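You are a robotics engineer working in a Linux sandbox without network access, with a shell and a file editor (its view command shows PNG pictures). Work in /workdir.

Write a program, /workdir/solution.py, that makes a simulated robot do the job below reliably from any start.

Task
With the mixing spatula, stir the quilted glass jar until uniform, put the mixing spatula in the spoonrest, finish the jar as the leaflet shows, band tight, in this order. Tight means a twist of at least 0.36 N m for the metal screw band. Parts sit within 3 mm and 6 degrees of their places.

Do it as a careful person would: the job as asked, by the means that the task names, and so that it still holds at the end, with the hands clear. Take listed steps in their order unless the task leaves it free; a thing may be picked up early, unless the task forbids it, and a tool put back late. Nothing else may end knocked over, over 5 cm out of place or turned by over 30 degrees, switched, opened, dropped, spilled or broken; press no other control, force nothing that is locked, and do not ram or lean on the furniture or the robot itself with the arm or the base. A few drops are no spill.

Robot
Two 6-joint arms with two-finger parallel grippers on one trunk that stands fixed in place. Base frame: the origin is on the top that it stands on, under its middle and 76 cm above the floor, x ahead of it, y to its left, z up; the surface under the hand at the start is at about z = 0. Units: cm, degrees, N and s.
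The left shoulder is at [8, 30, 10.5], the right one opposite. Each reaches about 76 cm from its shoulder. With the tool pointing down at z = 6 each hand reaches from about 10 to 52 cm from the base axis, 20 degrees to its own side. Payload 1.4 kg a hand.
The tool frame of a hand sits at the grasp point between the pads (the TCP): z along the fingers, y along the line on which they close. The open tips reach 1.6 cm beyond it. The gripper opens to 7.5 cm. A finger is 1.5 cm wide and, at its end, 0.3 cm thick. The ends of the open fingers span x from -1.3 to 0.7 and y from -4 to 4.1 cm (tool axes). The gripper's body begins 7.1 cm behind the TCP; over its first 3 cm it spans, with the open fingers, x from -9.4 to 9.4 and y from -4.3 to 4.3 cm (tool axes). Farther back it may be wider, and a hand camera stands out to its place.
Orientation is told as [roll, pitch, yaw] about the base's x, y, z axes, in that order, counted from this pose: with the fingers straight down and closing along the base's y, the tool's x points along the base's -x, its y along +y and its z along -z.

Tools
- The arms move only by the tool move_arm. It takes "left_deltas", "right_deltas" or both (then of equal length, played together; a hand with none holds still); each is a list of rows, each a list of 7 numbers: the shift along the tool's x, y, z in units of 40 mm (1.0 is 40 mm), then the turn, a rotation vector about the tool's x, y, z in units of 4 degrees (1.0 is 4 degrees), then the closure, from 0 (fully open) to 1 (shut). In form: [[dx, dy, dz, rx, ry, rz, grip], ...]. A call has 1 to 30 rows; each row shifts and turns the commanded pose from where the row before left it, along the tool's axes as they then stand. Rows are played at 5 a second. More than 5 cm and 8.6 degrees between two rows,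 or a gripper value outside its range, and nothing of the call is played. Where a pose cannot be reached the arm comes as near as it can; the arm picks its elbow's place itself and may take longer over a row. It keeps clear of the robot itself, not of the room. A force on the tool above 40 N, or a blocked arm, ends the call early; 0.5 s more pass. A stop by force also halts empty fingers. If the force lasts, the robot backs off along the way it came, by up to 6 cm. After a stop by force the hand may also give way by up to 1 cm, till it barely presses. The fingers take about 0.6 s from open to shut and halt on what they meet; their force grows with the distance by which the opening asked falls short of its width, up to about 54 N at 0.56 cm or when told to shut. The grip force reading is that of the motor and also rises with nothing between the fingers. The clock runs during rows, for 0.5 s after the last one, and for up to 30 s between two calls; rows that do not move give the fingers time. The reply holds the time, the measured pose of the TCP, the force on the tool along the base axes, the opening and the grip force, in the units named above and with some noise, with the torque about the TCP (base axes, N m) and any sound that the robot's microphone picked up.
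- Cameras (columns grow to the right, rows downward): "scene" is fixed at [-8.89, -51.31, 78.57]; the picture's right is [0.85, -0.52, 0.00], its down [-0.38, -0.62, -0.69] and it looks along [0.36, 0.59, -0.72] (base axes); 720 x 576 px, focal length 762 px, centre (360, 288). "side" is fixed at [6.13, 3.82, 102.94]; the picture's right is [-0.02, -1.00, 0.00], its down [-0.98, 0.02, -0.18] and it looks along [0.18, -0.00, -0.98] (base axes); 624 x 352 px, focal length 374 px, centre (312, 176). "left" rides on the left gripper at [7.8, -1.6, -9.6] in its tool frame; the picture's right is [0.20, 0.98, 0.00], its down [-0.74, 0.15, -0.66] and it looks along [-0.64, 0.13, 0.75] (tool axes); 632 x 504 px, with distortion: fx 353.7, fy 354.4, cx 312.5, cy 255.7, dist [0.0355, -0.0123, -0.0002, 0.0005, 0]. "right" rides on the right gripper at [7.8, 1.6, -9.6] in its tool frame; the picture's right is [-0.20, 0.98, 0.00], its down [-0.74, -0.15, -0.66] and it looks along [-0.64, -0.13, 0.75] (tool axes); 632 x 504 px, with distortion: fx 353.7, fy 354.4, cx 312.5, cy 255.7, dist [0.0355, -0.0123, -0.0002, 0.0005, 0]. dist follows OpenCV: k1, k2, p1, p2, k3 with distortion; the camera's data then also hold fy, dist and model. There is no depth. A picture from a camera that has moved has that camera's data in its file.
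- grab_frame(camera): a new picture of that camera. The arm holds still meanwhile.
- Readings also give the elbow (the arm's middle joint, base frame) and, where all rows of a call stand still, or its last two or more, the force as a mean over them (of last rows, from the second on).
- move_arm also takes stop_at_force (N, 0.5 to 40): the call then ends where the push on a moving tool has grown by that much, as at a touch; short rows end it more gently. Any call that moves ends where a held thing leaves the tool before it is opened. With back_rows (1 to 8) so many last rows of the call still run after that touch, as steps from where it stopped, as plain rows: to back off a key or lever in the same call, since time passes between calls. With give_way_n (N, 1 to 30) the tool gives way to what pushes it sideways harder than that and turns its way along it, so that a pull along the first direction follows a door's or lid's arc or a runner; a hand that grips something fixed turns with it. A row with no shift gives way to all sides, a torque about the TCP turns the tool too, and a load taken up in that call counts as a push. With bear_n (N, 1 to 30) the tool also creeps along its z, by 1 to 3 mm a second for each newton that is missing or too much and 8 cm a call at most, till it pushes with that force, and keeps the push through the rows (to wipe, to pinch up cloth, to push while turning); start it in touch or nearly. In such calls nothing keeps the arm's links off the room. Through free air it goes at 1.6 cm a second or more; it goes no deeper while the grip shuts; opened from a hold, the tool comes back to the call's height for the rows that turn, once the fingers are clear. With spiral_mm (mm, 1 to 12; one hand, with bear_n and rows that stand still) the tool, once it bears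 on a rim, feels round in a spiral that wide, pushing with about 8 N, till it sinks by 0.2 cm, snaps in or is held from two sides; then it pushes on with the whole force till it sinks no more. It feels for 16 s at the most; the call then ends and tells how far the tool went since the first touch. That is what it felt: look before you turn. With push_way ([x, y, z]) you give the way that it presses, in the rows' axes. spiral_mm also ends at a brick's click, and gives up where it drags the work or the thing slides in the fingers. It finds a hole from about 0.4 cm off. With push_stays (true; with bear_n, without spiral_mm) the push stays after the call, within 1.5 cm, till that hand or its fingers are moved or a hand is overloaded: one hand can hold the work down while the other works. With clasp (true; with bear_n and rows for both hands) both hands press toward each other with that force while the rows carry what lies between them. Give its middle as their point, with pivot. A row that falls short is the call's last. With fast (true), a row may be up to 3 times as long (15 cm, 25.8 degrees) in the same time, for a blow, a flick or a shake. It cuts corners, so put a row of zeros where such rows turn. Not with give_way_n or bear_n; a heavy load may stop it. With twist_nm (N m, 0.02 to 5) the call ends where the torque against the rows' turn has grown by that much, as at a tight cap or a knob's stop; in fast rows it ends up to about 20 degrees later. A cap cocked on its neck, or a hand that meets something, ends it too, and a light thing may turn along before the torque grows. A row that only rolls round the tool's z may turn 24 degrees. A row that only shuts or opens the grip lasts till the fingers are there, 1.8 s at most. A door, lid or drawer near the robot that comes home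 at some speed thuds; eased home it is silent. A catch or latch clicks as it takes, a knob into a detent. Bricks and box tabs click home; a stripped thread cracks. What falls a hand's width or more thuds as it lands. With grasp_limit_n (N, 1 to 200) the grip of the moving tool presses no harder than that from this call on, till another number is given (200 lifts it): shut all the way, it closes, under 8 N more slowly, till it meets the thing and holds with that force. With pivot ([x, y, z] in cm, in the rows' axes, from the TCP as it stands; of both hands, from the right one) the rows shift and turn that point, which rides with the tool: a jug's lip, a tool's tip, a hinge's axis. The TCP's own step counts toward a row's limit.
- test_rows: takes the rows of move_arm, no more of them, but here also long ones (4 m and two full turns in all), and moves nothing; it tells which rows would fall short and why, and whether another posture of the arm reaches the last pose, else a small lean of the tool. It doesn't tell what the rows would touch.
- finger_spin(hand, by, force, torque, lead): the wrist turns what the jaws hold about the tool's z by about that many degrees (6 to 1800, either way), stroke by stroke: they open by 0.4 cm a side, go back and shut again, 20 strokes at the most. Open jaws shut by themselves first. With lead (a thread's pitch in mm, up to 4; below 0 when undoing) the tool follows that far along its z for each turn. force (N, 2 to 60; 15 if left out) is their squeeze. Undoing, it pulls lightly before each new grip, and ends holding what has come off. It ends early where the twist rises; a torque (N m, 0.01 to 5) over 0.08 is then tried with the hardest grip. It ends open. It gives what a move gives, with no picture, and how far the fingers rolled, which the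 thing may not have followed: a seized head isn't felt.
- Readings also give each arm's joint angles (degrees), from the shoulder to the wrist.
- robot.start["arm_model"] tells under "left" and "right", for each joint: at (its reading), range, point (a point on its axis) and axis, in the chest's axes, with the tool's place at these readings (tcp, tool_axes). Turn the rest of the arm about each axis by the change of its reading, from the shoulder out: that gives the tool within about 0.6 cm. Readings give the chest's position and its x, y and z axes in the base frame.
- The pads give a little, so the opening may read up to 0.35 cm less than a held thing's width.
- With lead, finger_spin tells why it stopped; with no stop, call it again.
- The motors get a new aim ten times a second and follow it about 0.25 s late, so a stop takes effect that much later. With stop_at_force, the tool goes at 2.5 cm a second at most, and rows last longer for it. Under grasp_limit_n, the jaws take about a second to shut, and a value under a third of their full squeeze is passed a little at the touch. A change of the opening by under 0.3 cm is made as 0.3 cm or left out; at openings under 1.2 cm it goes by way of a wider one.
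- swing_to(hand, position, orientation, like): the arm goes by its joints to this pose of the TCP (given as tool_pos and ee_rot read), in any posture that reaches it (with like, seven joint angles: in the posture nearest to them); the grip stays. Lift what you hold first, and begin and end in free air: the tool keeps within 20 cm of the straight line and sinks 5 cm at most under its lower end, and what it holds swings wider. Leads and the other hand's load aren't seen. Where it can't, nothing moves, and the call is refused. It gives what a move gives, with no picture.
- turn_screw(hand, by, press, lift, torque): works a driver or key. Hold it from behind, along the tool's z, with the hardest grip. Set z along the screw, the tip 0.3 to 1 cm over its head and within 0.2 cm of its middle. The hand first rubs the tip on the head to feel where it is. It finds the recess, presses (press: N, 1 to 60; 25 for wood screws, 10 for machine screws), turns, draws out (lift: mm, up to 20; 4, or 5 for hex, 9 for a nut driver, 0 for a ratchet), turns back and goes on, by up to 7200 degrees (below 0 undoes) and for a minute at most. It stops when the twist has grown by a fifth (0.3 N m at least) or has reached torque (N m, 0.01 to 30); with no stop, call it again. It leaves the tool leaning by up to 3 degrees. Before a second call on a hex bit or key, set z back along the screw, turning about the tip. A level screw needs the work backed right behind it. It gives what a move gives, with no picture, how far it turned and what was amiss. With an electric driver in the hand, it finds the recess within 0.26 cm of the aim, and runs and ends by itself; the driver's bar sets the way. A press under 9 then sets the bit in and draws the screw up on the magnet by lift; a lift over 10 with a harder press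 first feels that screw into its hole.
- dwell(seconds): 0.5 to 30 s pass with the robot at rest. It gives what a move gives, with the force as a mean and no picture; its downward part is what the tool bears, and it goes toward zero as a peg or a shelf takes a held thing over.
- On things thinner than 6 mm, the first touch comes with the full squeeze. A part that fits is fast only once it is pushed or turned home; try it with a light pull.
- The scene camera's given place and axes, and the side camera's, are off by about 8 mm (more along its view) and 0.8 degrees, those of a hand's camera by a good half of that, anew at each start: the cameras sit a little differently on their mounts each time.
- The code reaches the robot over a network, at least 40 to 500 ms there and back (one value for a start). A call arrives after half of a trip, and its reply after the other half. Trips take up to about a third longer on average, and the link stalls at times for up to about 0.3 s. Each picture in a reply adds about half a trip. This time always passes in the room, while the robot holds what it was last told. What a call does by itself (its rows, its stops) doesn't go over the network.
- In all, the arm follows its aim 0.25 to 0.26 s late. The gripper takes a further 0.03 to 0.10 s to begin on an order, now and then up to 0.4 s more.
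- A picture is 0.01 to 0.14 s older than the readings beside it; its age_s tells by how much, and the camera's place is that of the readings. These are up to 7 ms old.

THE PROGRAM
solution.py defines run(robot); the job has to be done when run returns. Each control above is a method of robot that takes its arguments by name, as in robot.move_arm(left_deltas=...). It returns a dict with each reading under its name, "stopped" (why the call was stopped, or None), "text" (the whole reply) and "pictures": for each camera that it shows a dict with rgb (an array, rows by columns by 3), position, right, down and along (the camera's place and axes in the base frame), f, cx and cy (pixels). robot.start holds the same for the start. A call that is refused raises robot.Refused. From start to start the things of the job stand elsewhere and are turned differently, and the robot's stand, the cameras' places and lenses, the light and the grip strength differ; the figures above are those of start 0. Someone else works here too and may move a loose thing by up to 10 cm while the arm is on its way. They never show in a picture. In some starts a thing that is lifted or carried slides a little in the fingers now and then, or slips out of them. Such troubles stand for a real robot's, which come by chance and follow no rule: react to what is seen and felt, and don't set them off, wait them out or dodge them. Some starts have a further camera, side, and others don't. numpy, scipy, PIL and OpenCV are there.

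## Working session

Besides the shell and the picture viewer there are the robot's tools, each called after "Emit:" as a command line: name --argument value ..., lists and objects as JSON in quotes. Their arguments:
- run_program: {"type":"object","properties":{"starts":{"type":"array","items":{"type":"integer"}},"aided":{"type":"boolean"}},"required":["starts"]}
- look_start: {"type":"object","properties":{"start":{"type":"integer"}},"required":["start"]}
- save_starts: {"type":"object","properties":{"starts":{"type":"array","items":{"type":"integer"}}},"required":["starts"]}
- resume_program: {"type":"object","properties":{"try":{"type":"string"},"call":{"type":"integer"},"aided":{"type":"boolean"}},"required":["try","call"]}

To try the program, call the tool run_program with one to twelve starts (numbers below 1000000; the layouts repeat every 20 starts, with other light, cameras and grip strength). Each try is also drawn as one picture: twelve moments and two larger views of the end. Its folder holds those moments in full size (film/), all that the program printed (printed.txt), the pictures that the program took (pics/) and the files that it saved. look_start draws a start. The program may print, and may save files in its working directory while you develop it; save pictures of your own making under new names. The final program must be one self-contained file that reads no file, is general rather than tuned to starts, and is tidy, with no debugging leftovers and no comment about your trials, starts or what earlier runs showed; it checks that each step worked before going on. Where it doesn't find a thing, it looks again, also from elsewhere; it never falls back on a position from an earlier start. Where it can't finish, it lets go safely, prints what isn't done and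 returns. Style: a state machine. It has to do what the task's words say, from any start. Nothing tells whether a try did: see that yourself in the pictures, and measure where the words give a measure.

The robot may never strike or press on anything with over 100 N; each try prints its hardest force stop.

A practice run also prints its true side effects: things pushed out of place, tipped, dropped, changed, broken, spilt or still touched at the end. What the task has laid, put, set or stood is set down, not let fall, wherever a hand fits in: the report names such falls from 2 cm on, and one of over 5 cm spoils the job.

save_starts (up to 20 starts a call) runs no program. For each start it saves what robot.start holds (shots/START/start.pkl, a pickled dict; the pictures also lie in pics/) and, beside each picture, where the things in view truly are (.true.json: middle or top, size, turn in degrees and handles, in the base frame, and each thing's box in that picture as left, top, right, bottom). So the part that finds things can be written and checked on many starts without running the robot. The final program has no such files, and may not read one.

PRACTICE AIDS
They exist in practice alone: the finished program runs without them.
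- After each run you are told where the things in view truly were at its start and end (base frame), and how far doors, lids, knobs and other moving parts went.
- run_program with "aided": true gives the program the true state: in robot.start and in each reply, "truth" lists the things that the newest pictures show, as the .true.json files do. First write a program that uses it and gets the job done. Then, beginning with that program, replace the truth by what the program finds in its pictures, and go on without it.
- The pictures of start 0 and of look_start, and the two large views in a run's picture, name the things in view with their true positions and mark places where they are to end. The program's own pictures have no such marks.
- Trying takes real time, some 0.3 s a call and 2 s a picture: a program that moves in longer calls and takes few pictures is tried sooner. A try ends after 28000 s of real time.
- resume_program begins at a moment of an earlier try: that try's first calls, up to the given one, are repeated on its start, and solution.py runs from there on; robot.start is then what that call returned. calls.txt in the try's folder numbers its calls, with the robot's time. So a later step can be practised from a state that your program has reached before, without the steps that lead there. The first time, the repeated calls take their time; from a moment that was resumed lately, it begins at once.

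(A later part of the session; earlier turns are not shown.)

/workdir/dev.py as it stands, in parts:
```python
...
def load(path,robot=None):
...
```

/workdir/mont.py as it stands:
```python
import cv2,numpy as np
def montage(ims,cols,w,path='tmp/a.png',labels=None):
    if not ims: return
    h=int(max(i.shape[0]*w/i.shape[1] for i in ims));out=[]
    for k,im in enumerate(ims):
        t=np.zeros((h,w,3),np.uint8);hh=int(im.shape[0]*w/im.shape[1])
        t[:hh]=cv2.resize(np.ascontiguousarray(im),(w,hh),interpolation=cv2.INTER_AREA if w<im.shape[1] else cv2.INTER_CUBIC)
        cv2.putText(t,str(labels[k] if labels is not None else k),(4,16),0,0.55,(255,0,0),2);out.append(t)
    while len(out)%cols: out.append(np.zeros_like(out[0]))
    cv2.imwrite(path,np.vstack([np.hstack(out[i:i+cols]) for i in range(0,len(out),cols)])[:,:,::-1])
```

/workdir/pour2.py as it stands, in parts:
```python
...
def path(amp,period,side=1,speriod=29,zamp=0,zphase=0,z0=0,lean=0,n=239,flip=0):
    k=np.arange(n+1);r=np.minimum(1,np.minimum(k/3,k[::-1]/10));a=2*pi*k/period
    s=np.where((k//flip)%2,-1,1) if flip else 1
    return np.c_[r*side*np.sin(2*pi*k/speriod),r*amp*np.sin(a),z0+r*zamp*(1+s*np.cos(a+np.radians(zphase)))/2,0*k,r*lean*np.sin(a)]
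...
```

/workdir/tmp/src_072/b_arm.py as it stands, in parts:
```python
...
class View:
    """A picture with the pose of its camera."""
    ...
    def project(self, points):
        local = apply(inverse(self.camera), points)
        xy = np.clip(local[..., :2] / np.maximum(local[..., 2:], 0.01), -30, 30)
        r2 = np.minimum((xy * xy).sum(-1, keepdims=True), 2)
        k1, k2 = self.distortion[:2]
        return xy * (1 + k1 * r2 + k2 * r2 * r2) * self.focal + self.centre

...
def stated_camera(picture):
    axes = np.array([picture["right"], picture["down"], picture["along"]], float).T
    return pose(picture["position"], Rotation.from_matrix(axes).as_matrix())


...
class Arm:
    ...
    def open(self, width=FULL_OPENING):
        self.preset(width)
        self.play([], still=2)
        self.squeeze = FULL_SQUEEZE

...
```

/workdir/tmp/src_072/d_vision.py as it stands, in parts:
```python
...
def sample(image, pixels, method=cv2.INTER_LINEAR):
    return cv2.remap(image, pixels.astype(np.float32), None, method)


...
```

Emit:
run_program --starts '[96,97,98,99,100,101,102,103,104,105,106,107]'

```text
start 96: the program ran to its end; ended at 1042 s after 469 calls; force stops 0; side effects: none; picture: runs/073_start96/film.png
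truly, at the start (base frame, cm): mixing spatula middle [21.4, -16.1, 0.3], turned 4.0 degrees; quilted glass jar middle [31.1, 5.1, 5.1], turned -90.0 degrees; spoonrest inside top [42.0, -7.5, 0.4], turned -90.0 degrees; flat metal lid middle [23.2, 14.7, 2.1], turned -66.0 degrees; round scrub label middle [43.4, 30.4, 3.9], turned -90.0 degrees; jar collar middle [42.2, 12.1, 1.7], turned -90.0 degrees; small wooden scoop middle [46.6, 24.0, 4.5], turned -90.0 degrees; essential oil vial middle [46.6, 18.5, 3.6], turned -90.0 degrees; metal screw band middle [28.5, 24.9, 0.8], turned -60.0 degrees; jar finishing board middle [43.0, 19.5, 2.0], turned -90.0 degrees; lid middle [33.5, 41.5, 7.5], turned -80.0 degrees; vanilla cap middle [26.0, 34.5, 9.8], turned -78.0 degrees; medium measuring spoon middle [30.9, -25.0, 0.6], turned 7.0 degrees; small measuring spoon middle [29.1, -29.9, 0.5], turned -2.0 degrees; lavender oil bottle middle [33.5, 41.5, 4.0], turned -80.0 degrees; vanilla extract bottle middle [26.0, 34.5, 5.1], turned -78.0 degrees
truly, at the end (base frame, cm): mixing spatula middle [41.8, -7.2, 0.7], turned 89.0 degrees; quilted glass jar middle [31.2, 5.8, 5.1], turned -90.0 degrees; spoonrest inside top [42.0, -7.5, 0.4], turned -90.0 degrees; flat metal lid middle [31.1, 5.8, 10.2], turned -71.0 degrees; round scrub label middle [31.1, 5.8, 10.4], turned -93.0 degrees; jar collar middle [31.1, 5.7, 10.0], turned -91.0 degrees; small wooden scoop middle [31.1, 0.9, 10.2], turned -91.0 degrees; essential oil vial middle [31.2, 10.6, 9.8], turned -90.0 degrees; metal screw band middle [31.2, 5.8, 9.7], turned -48.0 degrees; vanilla cap middle [26.0, 34.5, 9.8], turned -78.0 degrees; vanilla extract bottle middle [26.0, 34.5, 5.1], turned -78.0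 degrees; lid middle [33.5, 41.5, 7.5], turned -80.0 degrees; small measuring spoon middle [29.1, -29.9, 0.5], turned -2.0 degrees; medium measuring spoon middle [30.9, -25.0, 0.6], turned 7.0 degrees; lavender oil bottle middle [33.5, 41.5, 4.0], turned -80.0 degrees; lid middle [30.0, 48.5, 7.5], turned -105.0 degrees
truly, parts that move: kitchen scale tare button slides from 0 (shut) to 2 (open) mm: -0 at the start, -0 to -0 on the way, -0 at the end
The jar is finished.

start 97: the program ran to its end; ended at 1016 s after 517 calls; force stops 0; side effects: none; picture: runs/073_start97/film.png
truly, at the start (base frame, cm): mixing spatula middle [18.4, -19.3, 0.3], turned 0.0 degrees; quilted glass jar middle [31.1, 5.1, 5.1], turned -90.0 degrees; spoonrest inside top [42.0, -7.5, 0.4], turned -90.0 degrees; flat metal lid middle [22.0, 14.5, 2.1], turned -95.0 degrees; round scrub label middle [43.4, 30.4, 3.9], turned -90.0 degrees; jar collar middle [42.2, 12.1, 1.7], turned -90.0 degrees; small wooden scoop middle [46.6, 24.0, 4.5], turned -90.0 degrees; essential oil vial middle [46.6, 18.5, 3.6], turned -90.0 degrees; metal screw band middle [28.5, 24.9, 0.8], turned -60.0 degrees; jar finishing board middle [43.0, 19.5, 2.0], turned -90.0 degrees; lid middle [33.5, 41.5, 7.5], turned -80.0 degrees; vanilla cap middle [26.0, 34.5, 9.8], turned -78.0 degrees; medium measuring spoon middle [30.9, -25.0, 0.6], turned 7.0 degrees; small measuring spoon middle [29.1, -29.9, 0.5], turned -2.0 degrees; lavender oil bottle middle [33.5, 41.5, 4.0], turned -80.0 degrees; vanilla extract bottle middle [26.0, 34.5, 5.1], turned -78.0 degrees
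truly, at the end (base frame, cm): mixing spatula middle [41.6, -8.3, 0.7], turned 92.0 degrees; quilted glass jar middle [31.6, 5.6, 5.1], turned -90.0 degrees; spoonrest inside top [42.0, -7.5, 0.4], turned -90.0 degrees; flat metal lid middle [31.7, 5.6, 10.2], turned -110.0 degrees; round scrub label middle [31.7, 5.6, 10.4], turned -94.0 degrees; jar collar middle [31.6, 5.6, 10.0], turned -90.0 degrees; small wooden scoop middle [31.7, 0.7, 10.2], turned -83.0 degrees; essential oil vial middle [31.6, 10.4, 9.8], turned -90.0 degrees; metal screw band middle [31.6, 5.6, 9.7], turned -50.0 degrees; vanilla cap middle [26.0, 34.5, 9.8], turned -78.0 degrees; vanilla extract bottle middle [26.0, 34.5, 5.1], turned -78.0 degrees; lid middle [33.5, 41.5, 7.5], turned -80.0 degrees; small measuring spoon middle [29.1, -29.9, 0.5], turned -2.0 degrees; medium measuring spoon middle [30.9, -25.0, 0.6], turned 7.0 degrees; lavender oil bottle middle [33.5, 41.5, 4.0], turned -80.0 degrees; lid middle [30.0, 48.5, 7.5], turned -105.0 degrees
  the left arm stopped: out of reach
The jar is finished.

start 98: the program ran to its end; ended at 1148 s after 549 calls; force stops 0; side effects: none; picture: runs/073_start98/film.png
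truly, at the start (base frame, cm): mixing spatula middle [24.2, -15.8, 0.3], turned 6.0 degrees; quilted glass jar middle [31.1, 5.1, 5.1], turned -90.0 degrees; spoonrest inside top [42.0, -7.5, 0.4], turned -90.0 degrees; flat metal lid middle [23.6, 14.2, 2.1], turned -82.0 degrees; round scrub label middle [43.4, 30.4, 3.9], turned -90.0 degrees; jar collar middle [42.2, 12.1, 1.7], turned -90.0 degrees; small wooden scoop middle [46.6, 24.0, 4.5], turned -90.0 degrees; essential oil vial middle [46.6, 18.5, 3.6], turned -90.0 degrees; metal screw band middle [28.5, 24.9, 0.8], turned -60.0 degrees; jar finishing board middle [43.0, 19.5, 2.0], turned -90.0 degrees; lid middle [33.5, 41.5, 7.5], turned -80.0 degrees; vanilla cap middle [26.0, 34.5, 9.8], turned -78.0 degrees; medium measuring spoon middle [30.9, -25.0, 0.6], turned 7.0 degrees; small measuring spoon middle [29.1, -29.9, 0.5], turned -2.0 degrees; lavender oil bottle middle [33.5, 41.5, 4.0], turned -80.0 degrees; vanilla extract bottle middle [26.0, 34.5, 5.1], turned -78.0 degrees
truly, at the end (base frame, cm): mixing spatula middle [41.9, -7.3, 0.7], turned 91.0 degrees; quilted glass jar middle [31.3, 5.4, 5.1], turned -93.0 degrees; spoonrest inside top [42.0, -7.5, 0.4], turned -90.0 degrees; flat metal lid middle [31.3, 5.5, 10.2], turned -84.0 degrees; round scrub label middle [31.3, 5.4, 10.4], turned -90.0 degrees; jar collar middle [31.3, 5.4, 10.0], turned -90.0 degrees; small wooden scoop middle [31.3, 0.5, 10.2], turned -90.0 degrees; essential oil vial middle [31.3, 10.2, 9.8], turned -92.0 degrees; metal screw band middle [31.3, 5.4, 9.7], turned -47.0 degrees; vanilla cap middle [26.0, 34.5, 9.8], turned -78.0 degrees; vanilla extract bottle middle [26.0, 34.5, 5.1], turned -78.0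 degrees; lid middle [33.5, 41.5, 7.5], turned -80.0 degrees; small measuring spoon middle [29.1, -29.9, 0.5], turned -2.0 degrees; medium measuring spoon middle [30.9, -25.0, 0.6], turned 7.0 degrees; lavender oil bottle middle [33.5, 41.5, 4.0], turned -80.0 degrees; lid middle [30.0, 48.5, 7.5], turned -105.0 degrees
truly, parts that move: kitchen scale tare button slides from 0 (shut) to 2 (open) mm: -0 at the start, -0 to -0 on the way, -0 at the end
  the spatula is no longer where it was
The jar is finished.

start 99: the program ran to its end; ended at 1039 s after 502 calls; force stops 0; side effects: none; picture: runs/073_start99/film.png
truly, at the start (base frame, cm): mixing spatula middle [23.8, -18.1, 0.3], turned 2.0 degrees; quilted glass jar middle [31.1, 5.1, 5.1], turned -90.0 degrees; spoonrest inside top [42.0, -7.5, 0.4], turned -90.0 degrees; flat metal lid middle [21.3, 15.6, 2.1], turned -88.0 degrees; round scrub label middle [43.4, 30.4, 3.9], turned -90.0 degrees; jar collar middle [42.2, 12.1, 1.7], turned -90.0 degrees; small wooden scoop middle [46.6, 24.0, 4.5], turned -90.0 degrees; essential oil vial middle [46.6, 18.5, 3.6], turned -90.0 degrees; metal screw band middle [28.5, 24.9, 0.8], turned -60.0 degrees; jar finishing board middle [43.0, 19.5, 2.0], turned -90.0 degrees; lid middle [33.5, 41.5, 7.5], turned -80.0 degrees; vanilla cap middle [26.0, 34.5, 9.8], turned -78.0 degrees; medium measuring spoon middle [30.9, -25.0, 0.6], turned 7.0 degrees; small measuring spoon middle [29.1, -29.9, 0.5], turned -2.0 degrees; lavender oil bottle middle [33.5, 41.5, 4.0], turned -80.0 degrees; vanilla extract bottle middle [26.0, 34.5, 5.1], turned -78.0 degrees
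truly, at the end (base frame, cm): mixing spatula middle [41.8, -7.3, 0.7], turned 89.0 degrees; quilted glass jar middle [31.3, 5.0, 5.1], turned -90.0 degrees; spoonrest inside top [42.0, -7.5, 0.4], turned -90.0 degrees; flat metal lid middle [31.3, 5.0, 10.2], turned -86.0 degrees; round scrub label middle [31.4, 5.1, 10.4], turned -89.0 degrees; jar collar middle [31.3, 4.9, 10.0], turned -91.0 degrees; small wooden scoop middle [31.2, 0.1, 10.2], turned -91.0 degrees; essential oil vial middle [31.4, 9.8, 9.8], turned -91.0 degrees; metal screw band middle [31.3, 5.0, 9.7], turned 105.0 degrees; vanilla cap middle [26.0, 34.5, 9.8], turned -78.0 degrees; vanilla extract bottle middle [26.0, 34.5, 5.1], turned -78.0 degrees; lid middle [33.5, 41.5, 7.5], turned -80.0 degrees; small measuring spoon middle [29.1, -29.9, 0.5], turned -2.0 degrees; medium measuring spoon middle [30.9, -25.0, 0.6], turned 7.0 degrees; lavender oil bottle middle [33.5, 41.5, 4.0], turned -80.0 degrees; lid middle [30.0, 48.5, 7.5], turned -105.0 degrees
truly, parts that move: kitchen scale tare button slides from 0 (shut) to 2 (open) mm: -0 at the start, -0 to -0 on the way, -0 at the end
The jar is finished.

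start 100: the program ran to its end; ended at 1136 s after 495 calls; force stops 0; side effects: none; picture: runs/073_start100/film.png
truly, at the start (base frame, cm): mixing spatula middle [16.3, -14.1, 0.3], turned -16.0 degrees; quilted glass jar middle [31.1, 5.1, 5.1], turned -90.0 degrees; spoonrest inside top [42.0, -7.5, 0.4], turned -90.0 degrees; flat metal lid middle [21.0, 13.7, 2.1], turned -93.0 degrees; round scrub label middle [43.4, 30.4, 3.9], turned -90.0 degrees; jar collar middle [42.2, 12.1, 1.7], turned -90.0 degrees; small wooden scoop middle [46.6, 24.0, 4.5], turned -90.0 degrees; essential oil vial middle [46.6, 18.5, 3.6], turned -90.0 degrees; metal screw band middle [28.5, 24.9, 0.8], turned -60.0 degrees; jar finishing board middle [43.0, 19.5, 2.0], turned -90.0 degrees; lid middle [33.5, 41.5, 7.5], turned -80.0 degrees; vanilla cap middle [26.0, 34.5, 9.8], turned -78.0 degrees; medium measuring spoon middle [30.9, -25.0, 0.6], turned 7.0 degrees; small measuring spoon middle [29.1, -29.9, 0.5], turned -2.0 degrees; lavender oil bottle middle [33.5, 41.5, 4.0], turned -80.0 degrees; vanilla extract bottle middle [26.0, 34.5, 5.1], turned -78.0 degrees
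truly, at the end (base frame, cm): mixing spatula middle [41.7, -7.2, 0.8], turned 89.0 degrees; quilted glass jar middle [31.2, 5.5, 5.1], turned -90.0 degrees; spoonrest inside top [42.0, -7.5, 0.4], turned -90.0 degrees; flat metal lid middle [31.2, 5.5, 10.2], turned -5.0 degrees; round scrub label middle [31.2, 5.5, 10.4], turned -94.0 degrees; jar collar middle [31.2, 5.4, 10.0], turned -92.0 degrees; small wooden scoop middle [31.0, 0.6, 10.2], turned -91.0 degrees; essential oil vial middle [31.3, 10.3, 9.8], turned -91.0 degrees; metal screw band middle [31.2, 5.5, 9.7], turned 22.0 degrees; vanilla cap middle [26.0, 34.5, 9.8], turned -78.0 degrees; vanilla extract bottle middle [26.0, 34.5, 5.1], turned -78.0 degrees; lid middle [33.5, 41.5, 7.5], turned -80.0 degrees; small measuring spoon middle [29.1, -29.9, 0.5], turned -2.0 degrees; medium measuring spoon middle [30.9, -25.0, 0.6], turned 7.0 degrees; lavender oil bottle middle [33.5, 41.5, 4.0], turned -80.0 degrees; lid middle [30.0, 48.5, 7.5], turned -105.0 degrees
truly, parts that move: kitchen scale tare button slides from 0 (shut) to 2 (open) mm: -0 at the start, -0 to -0 on the way, -0 at the end
The jar is finished.

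start 101: the program ran to its end; ended at 994 s after 471 calls; force stops 0; side effects: none; picture: runs/073_start101/film.png
truly, at the start (base frame, cm): mixing spatula middle [25.9, -13.3, 0.3], turned -12.0 degrees; quilted glass jar middle [31.1, 5.1, 5.1], turned -90.0 degrees; spoonrest inside top [42.0, -7.5, 0.4], turned -90.0 degrees; flat metal lid middle [21.4, 16.1, 2.1], turned -90.0 degrees; round scrub label middle [43.2, 30.9, 3.9], turned -91.0 degrees; jar collar middle [41.8, 12.6, 1.7], turned -91.0 degrees; small wooden scoop middle [46.4, 24.5, 4.5], turned -91.0 degrees; essential oil vial middle [46.3, 19.0, 3.6], turned -91.0 degrees; metal screw band middle [28.5, 24.9, 0.8], turned -60.0 degrees; jar finishing board middle [42.7, 20.0, 2.0], turned -91.0 degrees; lid middle [33.5, 41.5, 7.5], turned -80.0 degrees; vanilla cap middle [26.0, 34.5, 9.8], turned -78.0 degrees; medium measuring spoon middle [30.9, -25.0, 0.6], turned 7.0 degrees; small measuring spoon middle [29.1, -29.9, 0.5], turned -2.0 degrees; lavender oil bottle middle [33.5, 41.5, 4.0], turned -80.0 degrees; vanilla extract bottle middle [26.0, 34.5, 5.1], turned -78.0 degrees
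truly, at the end (base frame, cm): mixing spatula middle [41.2, -7.5, 0.7], turned 92.0 degrees; quilted glass jar middle [31.5, 5.6, 5.1], turned -87.0 degrees; spoonrest inside top [42.0, -7.5, 0.4], turned -90.0 degrees; flat metal lid middle [31.5, 5.6, 10.2], turned -87.0 degrees; round scrub label middle [31.4, 5.7, 10.4], turned -92.0 degrees; jar collar middle [31.5, 5.5, 10.0], turned -89.0 degrees; small wooden scoop middle [31.6, 0.7, 10.2], turned -87.0 degrees; essential oil vial middle [31.5, 10.4, 9.8], turned -90.0 degrees; metal screw band middle [31.5, 5.6, 9.7], turned 115.0 degrees; vanilla cap middle [26.0, 34.5, 9.8], turned -78.0 degrees; vanilla extract bottle middle [26.0, 34.5, 5.1], turned -78.0 degrees; lid middle [33.5, 41.5, 7.5], turned -80.0 degrees; small measuring spoon middle [29.1, -29.9, 0.5], turned -2.0 degrees; medium measuring spoon middle [30.9, -25.0, 0.6], turned 7.0 degrees; lavender oil bottle middle [33.5, 41.5, 4.0], turned -80.0 degrees; lid middle [30.0, 48.5, 7.5], turned -105.0 degrees
truly, parts that move: kitchen scale tare button slides from 0 (shut) to 2 (open) mm: -0 at the start, -0 to -0 on the way, -0 at the end
The jar is finished.

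start 102: the program ran to its end; ended at 1122 s after 501 calls; force stops 0; side effects: none; picture: runs/073_start102/film.png
truly, at the start (base frame, cm): mixing spatula middle [17.6, -14.3, 0.3], turned -10.0 degrees; quilted glass jar middle [31.1, 5.1, 5.1], turned -90.0 degrees; spoonrest inside top [42.0, -7.5, 0.4], turned -90.0 degrees; flat metal lid middle [20.5, 13.7, 2.1], turned -82.0 degrees; round scrub label middle [43.4, 30.4, 3.9], turned -90.0 degrees; jar collar middle [42.2, 12.1, 1.7], turned -90.0 degrees; small wooden scoop middle [46.6, 24.0, 4.5], turned -90.0 degrees; essential oil vial middle [46.6, 18.5, 3.6], turned -90.0 degrees; metal screw band middle [28.5, 24.9, 0.8], turned -60.0 degrees; jar finishing board middle [43.0, 19.5, 2.0], turned -90.0 degrees; lid middle [33.5, 41.5, 7.5], turned -80.0 degrees; vanilla cap middle [26.0, 34.5, 9.8], turned -78.0 degrees; medium measuring spoon middle [30.9, -25.0, 0.6], turned 7.0 degrees; small measuring spoon middle [29.1, -29.9, 0.5], turned -2.0 degrees; lavender oil bottle middle [33.5, 41.5, 4.0], turned -80.0 degrees; vanilla extract bottle middle [26.0, 34.5, 5.1], turned -78.0 degrees
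truly, at the end (base frame, cm): mixing spatula middle [41.7, -7.6, 0.7], turned 91.0 degrees; quilted glass jar middle [31.7, 5.3, 5.1], turned -90.0 degrees; spoonrest inside top [42.0, -7.5, 0.4], turned -90.0 degrees; flat metal lid middle [31.7, 5.3, 10.2], turned 16.0 degrees; round scrub label middle [31.7, 5.3, 10.4], turned -88.0 degrees; jar collar middle [31.7, 5.2, 10.0], turned -89.0 degrees; small wooden scoop middle [31.8, 0.3, 10.2], turned -89.0 degrees; essential oil vial middle [31.6, 10.0, 9.8], turned -89.0 degrees; metal screw band middle [31.7, 5.3, 9.7], turned 115.0 degrees; vanilla cap middle [26.0, 34.5, 9.8], turned -78.0 degrees; vanilla extract bottle middle [26.0, 34.5, 5.1], turned -78.0 degrees; lid middle [33.5, 41.5, 7.5], turned -80.0 degrees; small measuring spoon middle [29.1, -29.9, 0.5], turned -2.0 degrees; medium measuring spoon middle [30.9, -25.0, 0.6], turned 7.0 degrees; lavender oil bottle middle [33.5, 41.5, 4.0], turned -80.0 degrees; lid middle [30.0, 48.5, 7.5], turned -105.0 degrees
truly, parts that move: kitchen scale tare button slides from 0 (shut) to 2 (open) mm: -0 at the start, -0 to -0 on the way, -0 at the end
The jar is finished.

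start 103: the program ran to its end; ended at 1254 s after 552 calls; force stops 0; side effects: none; picture: runs/073_start103/film.png
truly, at the start (base frame, cm): mixing spatula middle [28.2, -18.2, 0.3], turned 1.0 degrees; quilted glass jar middle [31.1, 5.1, 5.1], turned -90.0 degrees; spoonrest inside top [42.0, -7.5, 0.4], turned -90.0 degrees; flat metal lid middle [22.7, 14.5, 2.1], turned -71.0 degrees; round scrub label middle [43.4, 30.4, 3.9], turned -90.0 degrees; jar collar middle [42.2, 12.1, 1.7], turned -90.0 degrees; small wooden scoop middle [46.6, 24.0, 4.5], turned -90.0 degrees; essential oil vial middle [46.6, 18.5, 3.6], turned -90.0 degrees; metal screw band middle [28.5, 24.9, 0.8], turned -60.0 degrees; jar finishing board middle [43.0, 19.5, 2.0], turned -90.0 degrees; lid middle [33.5, 41.5, 7.5], turned -80.0 degrees; vanilla cap middle [26.0, 34.5, 9.8], turned -78.0 degrees; medium measuring spoon middle [30.9, -25.0, 0.6], turned 7.0 degrees; small measuring spoon middle [29.1, -29.9, 0.5], turned -2.0 degrees; lavender oil bottle middle [33.5, 41.5, 4.0], turned -80.0 degrees; vanilla extract bottle middle [26.0, 34.5, 5.1], turned -78.0 degrees
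truly, at the end (base frame, cm): mixing spatula middle [41.9, -7.5, 0.7], turned 89.0 degrees; quilted glass jar middle [32.0, 4.9, 5.1], turned -105.0 degrees; spoonrest inside top [42.0, -7.5, 0.4], turned -90.0 degrees; flat metal lid middle [31.9, 4.9, 10.2], turned -93.0 degrees; round scrub label middle [31.9, 4.8, 10.4], turned -108.0 degrees; jar collar middle [31.9, 4.8, 10.0], turned -88.0 degrees; small wooden scoop middle [32.1, 0.0, 10.1], turned -88.0 degrees; essential oil vial middle [31.8, 9.7, 9.8], turned -91.0 degrees; metal screw band middle [32.0, 4.9, 9.7], turned 94.0 degrees; vanilla cap middle [26.0, 34.5, 9.8], turned -78.0 degrees; vanilla extract bottle middle [26.0, 34.5, 5.1], turned -78.0 degrees; lid middle [33.5, 41.5, 7.5], turned -80.0 degrees; small measuring spoon middle [29.1, -29.9, 0.5], turned -2.0 degrees; medium measuring spoon middle [30.9, -25.0, 0.6], turned 7.0 degrees; lavender oil bottle middle [33.5, 41.5, 4.0], turned -80.0 degrees; lid middle [30.0, 48.5, 7.5], turned -105.0 degrees
truly, parts that move: kitchen scale tare button slides from 0 (shut) to 2 (open) mm: -0 at the start, -0 to -0 on the way, -0 at the end
  the spatula slipped out of the hand
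  the collar does not lie in the hand as it should
  the collar is no longer where it was
The jar is finished.

start 104: the program ran to its end; ended at 1051 s after 501 calls; force stops 0; side effects: none; picture: runs/073_start104/film.png
truly, at the start (base frame, cm): mixing spatula middle [27.0, -16.6, 0.3], turned -18.0 degrees; quilted glass jar middle [31.1, 5.1, 5.1], turned -90.0 degrees; spoonrest inside top [42.0, -7.5, 0.4], turned -90.0 degrees; flat metal lid middle [21.3, 15.0, 2.1], turned -87.0 degrees; round scrub label middle [43.4, 30.4, 3.9], turned -90.0 degrees; jar collar middle [42.2, 12.1, 1.7], turned -90.0 degrees; small wooden scoop middle [46.6, 24.0, 4.5], turned -90.0 degrees; essential oil vial middle [46.6, 18.5, 3.6], turned -90.0 degrees; metal screw band middle [28.5, 24.9, 0.8], turned -60.0 degrees; jar finishing board middle [43.0, 19.5, 2.0], turned -90.0 degrees; lid middle [33.5, 41.5, 7.5], turned -80.0 degrees; vanilla cap middle [26.0, 34.5, 9.8], turned -78.0 degrees; medium measuring spoon middle [30.9, -25.0, 0.6], turned 7.0 degrees; small measuring spoon middle [29.1, -29.9, 0.5], turned -2.0 degrees; lavender oil bottle middle [33.5, 41.5, 4.0], turned -80.0 degrees; vanilla extract bottle middle [26.0, 34.5, 5.1], turned -78.0 degrees
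truly, at the end (base frame, cm): mixing spatula middle [41.6, -7.5, 0.7], turned 91.0 degrees; quilted glass jar middle [31.1, 5.6, 5.1], turned -89.0 degrees; spoonrest inside top [42.0, -7.5, 0.4], turned -90.0 degrees; flat metal lid middle [31.2, 5.7, 10.2], turned -77.0 degrees; round scrub label middle [31.2, 5.7, 10.4], turned -86.0 degrees; jar collar middle [31.1, 5.7, 10.0], turned -90.0 degrees; small wooden scoop middle [31.1, 0.9, 10.2], turned -90.0 degrees; essential oil vial middle [31.2, 10.6, 9.8], turned -91.0 degrees; metal screw band middle [31.1, 5.6, 9.7], turned 33.0 degrees; vanilla cap middle [26.0, 34.5, 9.8], turned -78.0 degrees; vanilla extract bottle middle [26.0, 34.5, 5.1], turned -78.0 degrees; lid middle [33.5, 41.5, 7.5], turned -80.0 degrees; small measuring spoon middle [29.1, -29.9, 0.5], turned -2.0 degrees; medium measuring spoon middle [30.9, -25.0, 0.6], turned 7.0 degrees; lavender oil bottle middle [33.5, 41.5, 4.0], turned -80.0 degrees; lid middle [30.0, 48.5, 7.5], turned -105.0 degrees
truly, parts that move: kitchen scale tare button slides from 0 (shut) to 2 (open) mm: -0 at the start, -0 to -0 on the way, -0 at the end
  the collar is no longer where it was
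The jar is finished.

start 105: the program ran to its end; ended at 1070 s after 515 calls; force stops 0; side effects: none; picture: runs/073_start105/film.png
truly, at the start (base frame, cm): mixing spatula middle [17.8, -17.6, 0.3], turned -2.0 degrees; quilted glass jar middle [31.1, 5.1, 5.1], turned -90.0 degrees; spoonrest inside top [42.0, -7.5, 0.4], turned -90.0 degrees; flat metal lid middle [24.4, 15.5, 2.1], turned -77.0 degrees; round scrub label middle [43.4, 30.4, 3.9], turned -90.0 degrees; jar collar middle [42.2, 12.1, 1.7], turned -90.0 degrees; small wooden scoop middle [46.6, 24.0, 4.5], turned -90.0 degrees; essential oil vial middle [46.6, 18.5, 3.6], turned -90.0 degrees; metal screw band middle [28.5, 24.9, 0.8], turned -60.0 degrees; jar finishing board middle [43.0, 19.5, 2.0], turned -90.0 degrees; lid middle [33.5, 41.5, 7.5], turned -80.0 degrees; vanilla cap middle [26.0, 34.5, 9.8], turned -78.0 degrees; medium measuring spoon middle [30.9, -25.0, 0.6], turned 7.0 degrees; small measuring spoon middle [29.1, -29.9, 0.5], turned -2.0 degrees; lavender oil bottle middle [33.5, 41.5, 4.0], turned -80.0 degrees; vanilla extract bottle middle [26.0, 34.5, 5.1], turned -78.0 degrees
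truly, at the end (base frame, cm): mixing spatula middle [41.8, -7.9, 0.7], turned 89.0 degrees; quilted glass jar middle [31.4, 5.4, 5.1], turned -92.0 degrees; spoonrest inside top [42.0, -7.5, 0.4], turned -90.0 degrees; flat metal lid middle [31.4, 5.4, 10.2], turned -73.0 degrees; round scrub label middle [31.4, 5.4, 10.4], turned -92.0 degrees; jar collar middle [31.4, 5.3, 10.0], turned -92.0 degrees; small wooden scoop middle [31.3, 0.5, 10.2], turned -91.0 degrees; essential oil vial middle [31.6, 10.2, 9.8], turned -89.0 degrees; metal screw band middle [31.4, 5.4, 9.7], turned 112.0 degrees; vanilla cap middle [26.0, 34.5, 9.8], turned -78.0 degrees; vanilla extract bottle middle [26.0, 34.5, 5.1], turned -78.0 degrees; lid middle [33.5, 41.5, 7.5], turned -80.0 degrees; small measuring spoon middle [29.1, -29.9, 0.5], turned -2.0 degrees; medium measuring spoon middle [30.9, -25.0, 0.6], turned 7.0 degrees; lavender oil bottle middle [33.5, 41.5, 4.0], turned -80.0 degrees; lid middle [30.0, 48.5, 7.5], turned -105.0 degrees
truly, parts that move: kitchen scale tare button slides from 0 (shut) to 2 (open) mm: -0 at the start, -0 to -0 on the way, -0 at the end
The jar is finished.

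start 106: the program ran to its end; ended at 972 s after 475 calls; force stops 0; side effects: none; picture: runs/073_start106/film.png
truly, at the start (base frame, cm): mixing spatula middle [26.5, -16.3, 0.3], turned -25.0 degrees; quilted glass jar middle [31.1, 5.1, 5.1], turned -90.0 degrees; spoonrest inside top [42.0, -7.5, 0.4], turned -90.0 degrees; flat metal lid middle [23.9, 15.5, 2.1], turned -83.0 degrees; round scrub label middle [43.4, 30.4, 3.9], turned -90.0 degrees; jar collar middle [42.2, 12.1, 1.7], turned -90.0 degrees; small wooden scoop middle [46.6, 24.0, 4.5], turned -90.0 degrees; essential oil vial middle [46.6, 18.5, 3.6], turned -90.0 degrees; metal screw band middle [28.5, 24.9, 0.8], turned -60.0 degrees; jar finishing board middle [43.0, 19.5, 2.0], turned -90.0 degrees; lid middle [33.5, 41.5, 7.5], turned -80.0 degrees; vanilla cap middle [26.0, 34.5, 9.8], turned -78.0 degrees; medium measuring spoon middle [30.9, -25.0, 0.6], turned 7.0 degrees; small measuring spoon middle [29.1, -29.9, 0.5], turned -2.0 degrees; lavender oil bottle middle [33.5, 41.5, 4.0], turned -80.0 degrees; vanilla extract bottle middle [26.0, 34.5, 5.1], turned -78.0 degrees
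truly, at the end (base frame, cm): mixing spatula middle [41.5, -7.4, 0.7], turned 91.0 degrees; quilted glass jar middle [31.5, 5.4, 5.1], turned -91.0 degrees; spoonrest inside top [42.0, -7.5, 0.4], turned -90.0 degrees; flat metal lid middle [31.5, 5.4, 10.2], turned -84.0 degrees; round scrub label middle [31.6, 5.4, 10.4], turned -96.0 degrees; jar collar middle [31.6, 5.3, 10.0], turned -91.0 degrees; small wooden scoop middle [31.4, 0.5, 10.2], turned -91.0 degrees; essential oil vial middle [31.6, 10.2, 9.8], turned -88.0 degrees; metal screw band middle [31.5, 5.4, 9.7], turned 107.0 degrees; vanilla cap middle [26.0, 34.5, 9.8], turned -78.0 degrees; vanilla extract bottle middle [26.0, 34.5, 5.1], turned -78.0 degrees; lid middle [33.5, 41.5, 7.5], turned -80.0 degrees; small measuring spoon middle [29.1, -29.9, 0.5], turned -2.0 degrees; medium measuring spoon middle [30.9, -25.0, 0.6], turned 7.0 degrees; lavender oil bottle middle [33.5, 41.5, 4.0], turned -80.0 degrees; lid middle [30.0, 48.5, 7.5], turned -105.0 degrees
truly, parts that move: kitchen scale tare button slides from 0 (shut) to 2 (open) mm: -0 at the start, -0 to -0 on the way, -0 at the end
The jar is finished.

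start 107: the program ran to its end; ended at 975 s after 473 calls; force stops 0; side effects: none; picture: runs/073_start107/film.png
truly, at the start (base frame, cm): mixing spatula middle [19.8, -16.6, 0.3], turned -2.0 degrees; quilted glass jar middle [31.1, 5.1, 5.1], turned -90.0 degrees; spoonrest inside top [42.0, -7.5, 0.4], turned -90.0 degrees; flat metal lid middle [25.3, 15.3, 2.1], turned -90.0 degrees; round scrub label middle [43.1, 29.9, 3.9], turned -91.0 degrees; jar collar middle [41.7, 11.6, 1.7], turned -91.0 degrees; small wooden scoop middle [46.2, 23.4, 4.5], turned -91.0 degrees; essential oil vial middle [46.2, 17.9, 3.6], turned -91.0 degrees; metal screw band middle [28.5, 24.9, 0.8], turned -60.0 degrees; jar finishing board middle [42.6, 19.0, 2.0], turned -91.0 degrees; lid middle [33.5, 41.5, 7.5], turned -80.0 degrees; vanilla cap middle [26.0, 34.5, 9.8], turned -78.0 degrees; medium measuring spoon middle [30.9, -25.0, 0.6], turned 7.0 degrees; small measuring spoon middle [29.1, -29.9, 0.5], turned -2.0 degrees; lavender oil bottle middle [33.5, 41.5, 4.0], turned -80.0 degrees; vanilla extract bottle middle [26.0, 34.5, 5.1], turned -78.0 degrees
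truly, at the end (base frame, cm): mixing spatula middle [41.9, -7.3, 0.7], turned 91.0 degrees; quilted glass jar middle [31.4, 5.7, 5.1], turned -90.0 degrees; spoonrest inside top [42.0, -7.5, 0.4], turned -90.0 degrees; flat metal lid middle [31.5, 5.7, 10.2], turned -89.0 degrees; round scrub label middle [31.4, 5.7, 10.4], turned -92.0 degrees; jar collar middle [31.4, 5.7, 10.0], turned -90.0 degrees; small wooden scoop middle [31.5, 0.8, 10.1], turned -90.0 degrees; essential oil vial middle [31.4, 10.5, 9.8], turned -90.0 degrees; metal screw band middle [31.4, 5.7, 9.7], turned 20.0 degrees; vanilla cap middle [26.0, 34.5, 9.8], turned -78.0 degrees; vanilla extract bottle middle [26.0, 34.5, 5.1], turned -78.0 degrees; lid middle [33.5, 41.5, 7.5], turned -80.0 degrees; small measuring spoon middle [29.1, -29.9, 0.5], turned -2.0 degrees; medium measuring spoon middle [30.9, -25.0, 0.6], turned 7.0 degrees; lavender oil bottle middle [33.5, 41.5, 4.0], turned -80.0 degrees; lid middle [30.0, 48.5, 7.5], turned -105.0 degrees
truly, parts that move: kitchen scale tare button slides from 0 (shut) to 2 (open) mm: -0 at the start, -0 to -0 on the way, -0 at the end
The jar is finished.
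```

```bash
cd /workdir && cat tmp/ends.py && python tmp/ends.py 073; ls runs/073_start103 runs/073_start103/film; head -3 runs/073_start103/calls.txt | cut -c1-250
```

```text
import sys;sys.path.insert(0,'/workdir')
from dev import *
run=sys.argv[1];ims=[];tops=[]
for d in sorted(glob.glob(f'runs/{run}_start*'),key=lambda d:int(d.split('start')[1])):
    L=sorted(glob.glob(d+'/pics/*_left.png'),key=lambda f:int(os.path.basename(f).split('_')[0]))
    im=cv2.imread(L[-1])[:,:,::-1];ims.append(cv2.putText(cv2.resize(im[0:420,106:526],(270,270)).copy(),d.split('start')[1],(200,20),0,.7,(255,0,0),2))
montage(ims,6,270)
runs/073_start103:
calls.txt
film
film.png
pics
printed.txt
solution.py

runs/073_start103/film:
00_0s.png
01_38s.png
02_75s.png
03_139s.png
04_198s.png
05_286s.png
06_409s.png
07_576s.png
08_791s.png
09_930s.png
10_1087s.png
11_1254s.png
1 0.9 s swing_to
2 4.2 s move_arm
3 5.2 s swing_to
```

View /workdir/tmp/a.png

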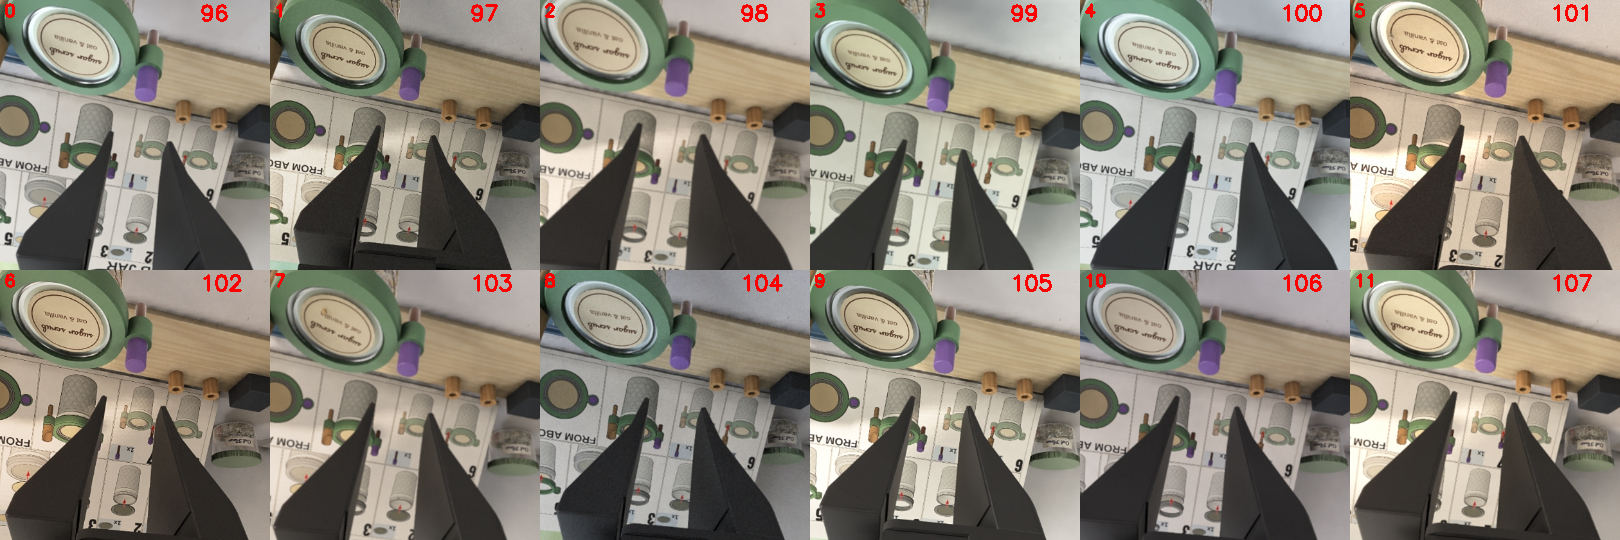

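View /workdir/runs/073_start103/film.png

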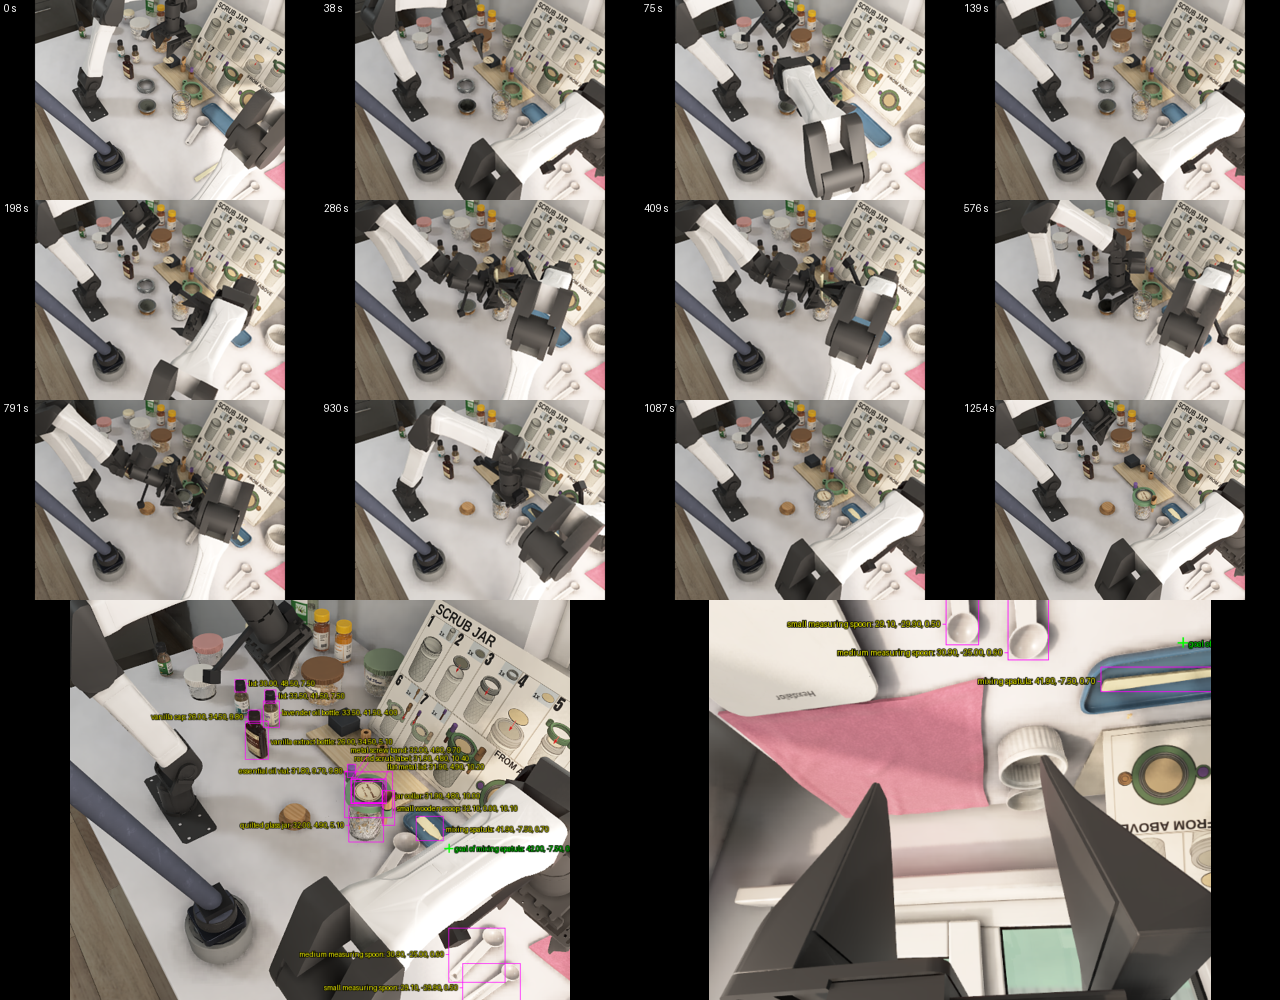

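```bash
cd /workdir && ls runs/073_start103/pics/*.png | xargs -n1 basename | sort -n | sed 's/.png//;s/_left/L/;s/_right/R/' | tail -n +30 | tr '\n' ' '; echo; grep -n grab_frame runs/073_start103/calls.txt | awk '{print $1"@"$2}' | cut -d: -f2 | tail -n +29 | tr '\n' ' '
```

```text
073R 075R 077R 084R 086R 103R 106R 108R 110R 113R 115R 118R 124R 126R 135L 138L 144L 161L 169L 174L 176L 183L 194L 202L 206L 208L 215L 225L 233L 239R 248R 251L 253L 262L 271L 274L 284L 286L 295L 298L 300L 312L 323L 327R 408L 417L 421R 423L 424R 426L 427R 433L 434R 470R 473L 475L 483L 497L 505L 507L 509L 511L 513L 515L 517L 522L 524L 533L 543L 551L 554L 556L 564L 565R 573L 574R 581L 585L 587L 595L 596R 598L 599R 606L 
66@143.2 68@145.8 82@172.3 84@177.9 86@180.6 88@187.1 90@192.4 92@195.3 94@198.2 99@210.9 101@213.5 109@234.3 111@239.8 117@250.9 130@323.4 137@340.3 141@355.8 143@361.3 149@372.3 158@418.6 165@436.0 169@451.5 171@457.0 177@468.0 186@514.4 193@531.5 198@547.0 207@563.2 210@567.7 212@570.2 220@589.4 229@603.6 231@607.3 241@624.9 243@630.4 251@645.0 254@649.5 256@652.2 267@677.9 278@702.5 281@714.1 359@876.4 367@892.9 371@905.5 373@911.2 374@911.7 376@917.0 377@917.5 383@925.9 384@926.4 418@991.5 421@997.9 423@1000.4 431@1015.5 444@1039.3 452@1059.0 454@1063.9 456@1066.5 458@1072.0 460@1077.9 462@1080.8 464@1084.1 468@1095.7 470@1098.2 479@1119.8 489@1140.1 496@1152.9 499@1159.2 501@1161.5 509@1178.6 510@1179.1 518@1190.4 519@1190.9 526@1204.4 529@1208.8 531@1211.4 539@1226.6 540@1227.1 542@1229.8 543@1230.2 550@1243.8 
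```

```bash
cd /workdir && python - <<'P'
import sys;sys.path.insert(0,'/workdir')
from dev import *
ims=[cv2.imread(glob.glob(f'runs/073_start103/pics/{n:03d}_*.png')[0])[:,:,::-1] for n in (470,473,475,483,497,507,513,522,524,533,543,551)]
montage(ims,4,390)
P
sed -n 418,472p runs/073_start103/calls.txt | awk '{printf "%s@%s:%s ",$1,$2,substr($4,1,5)}'
```

```text
418@991.5:grab_ 419@992.1:test_ 420@997.6:move_ 421@997.9:grab_ 422@1000.1:move_ 423@1000.4:grab_ 424@1001.8:move_ 425@1003.2:move_ 426@1004.7:move_ 427@1007.9:move_ 428@1009.5:move_ 429@1011.5:move_ 430@1015.2:move_ 431@1015.5:grab_ 432@1016.8:swing 433@1018.8:move_ 434@1019.8:swing 435@1021.8:move_ 436@1025.5:move_ 437@1027.3:move_ 438@1028.7:move_ 439@1032.5:move_ 440@1034.4:move_ 441@1036.0:move_ 442@1037.2:move_ 443@1039.0:move_ 444@1039.3:grab_ 445@1040.7:swing 446@1042.5:move_ 447@1043.6:swing 448@1044.6:move_ 449@1049.6:move_ 450@1056.3:move_ 451@1058.7:move_ 452@1059.0:grab_ 453@1063.6:move_ 454@1063.9:grab_ 455@1066.2:move_ 456@1066.5:grab_ 457@1071.7:move_ 458@1072.0:grab_ 459@1077.6:move_ 460@1077.9:grab_ 461@1080.5:move_ 462@1080.8:grab_ 463@1083.8:move_ 464@1084.1:grab_ 465@1087.3:move_ 466@1090.0:test_ 467@1095.4:move_ 468@1095.7:grab_ 469@1097.9:move_ 470@1098.2:grab_ 471@1099.7:move_ 472@1101.1:move_ 
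```

View /workdir/tmp/a.png

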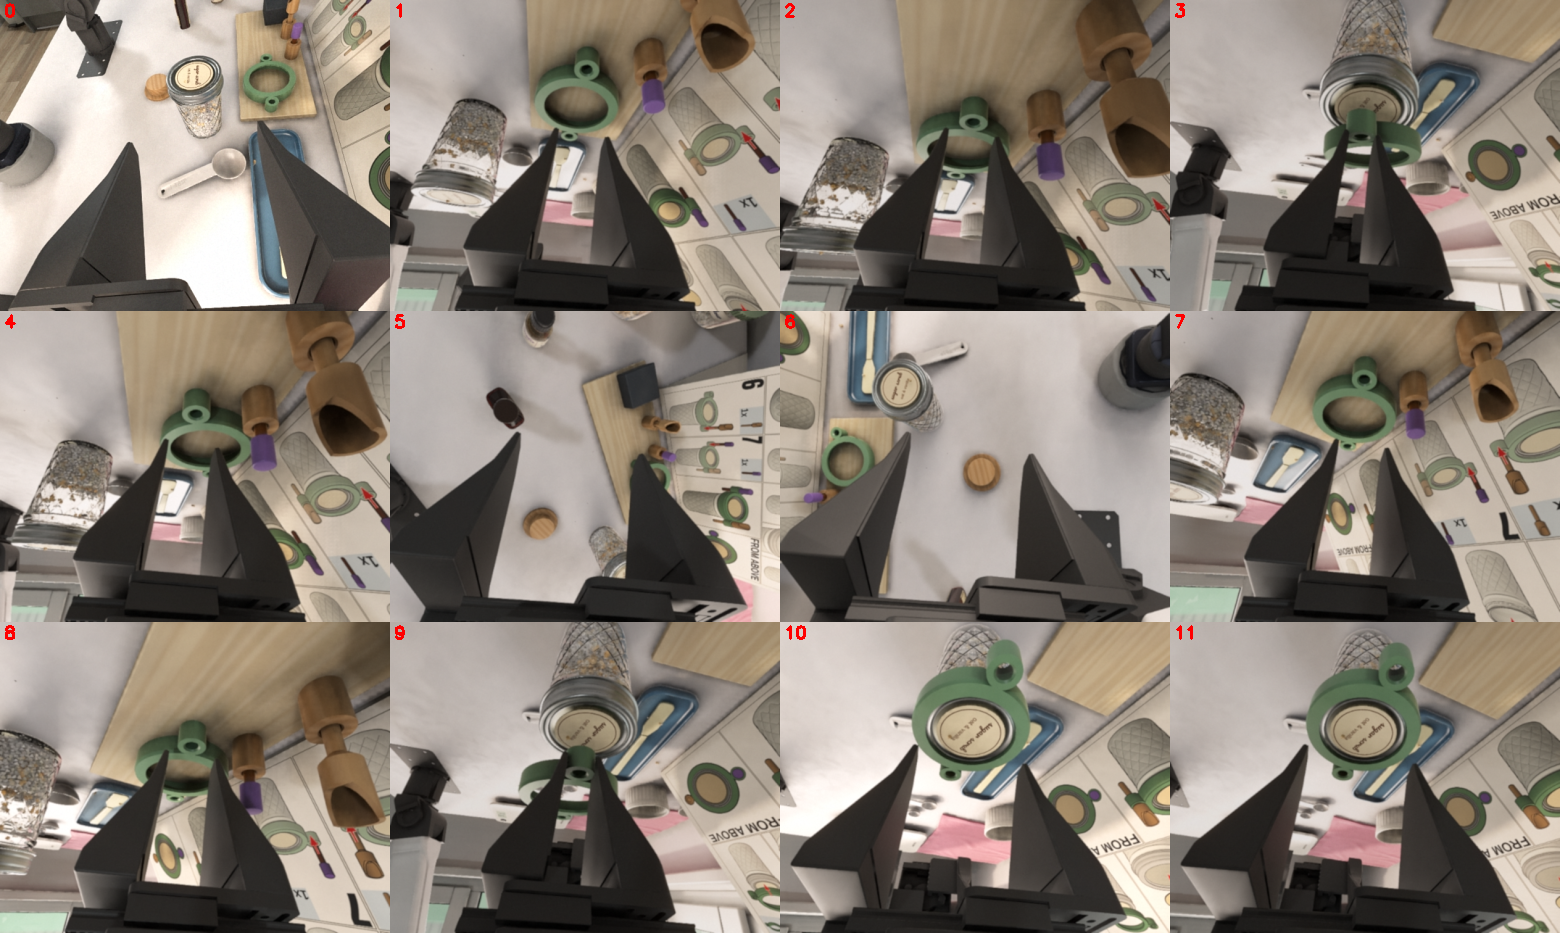

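```bash
cd /workdir && cat > tmp/rect.py <<'P'
import sys;sys.path.insert(0,'/workdir')
from dev import *
import json
ims=[]
for n in (470,473,483,497,505,509,511,513,515,517,522,533,543):
    f=glob.glob(f'runs/073_start103/pics/{n:03d}_*.png')[0];j=json.load(open(f[:-4]+'.json'));j['rgb']=cv2.imread(f)[:,:,::-1]
    v=View(j,stated_camera(j));x,y=np.mgrid[39:24:240j,13:-2:240j]
    ims.append(cv2.putText(sample(v.rgb,v.project(np.dstack([x,y,10.4+0*x]))),str(n),(180,20),0,.6,(255,0,0),2))
montage(ims,7,240)
P
python tmp/rect.py
```

```text
(no output)
```

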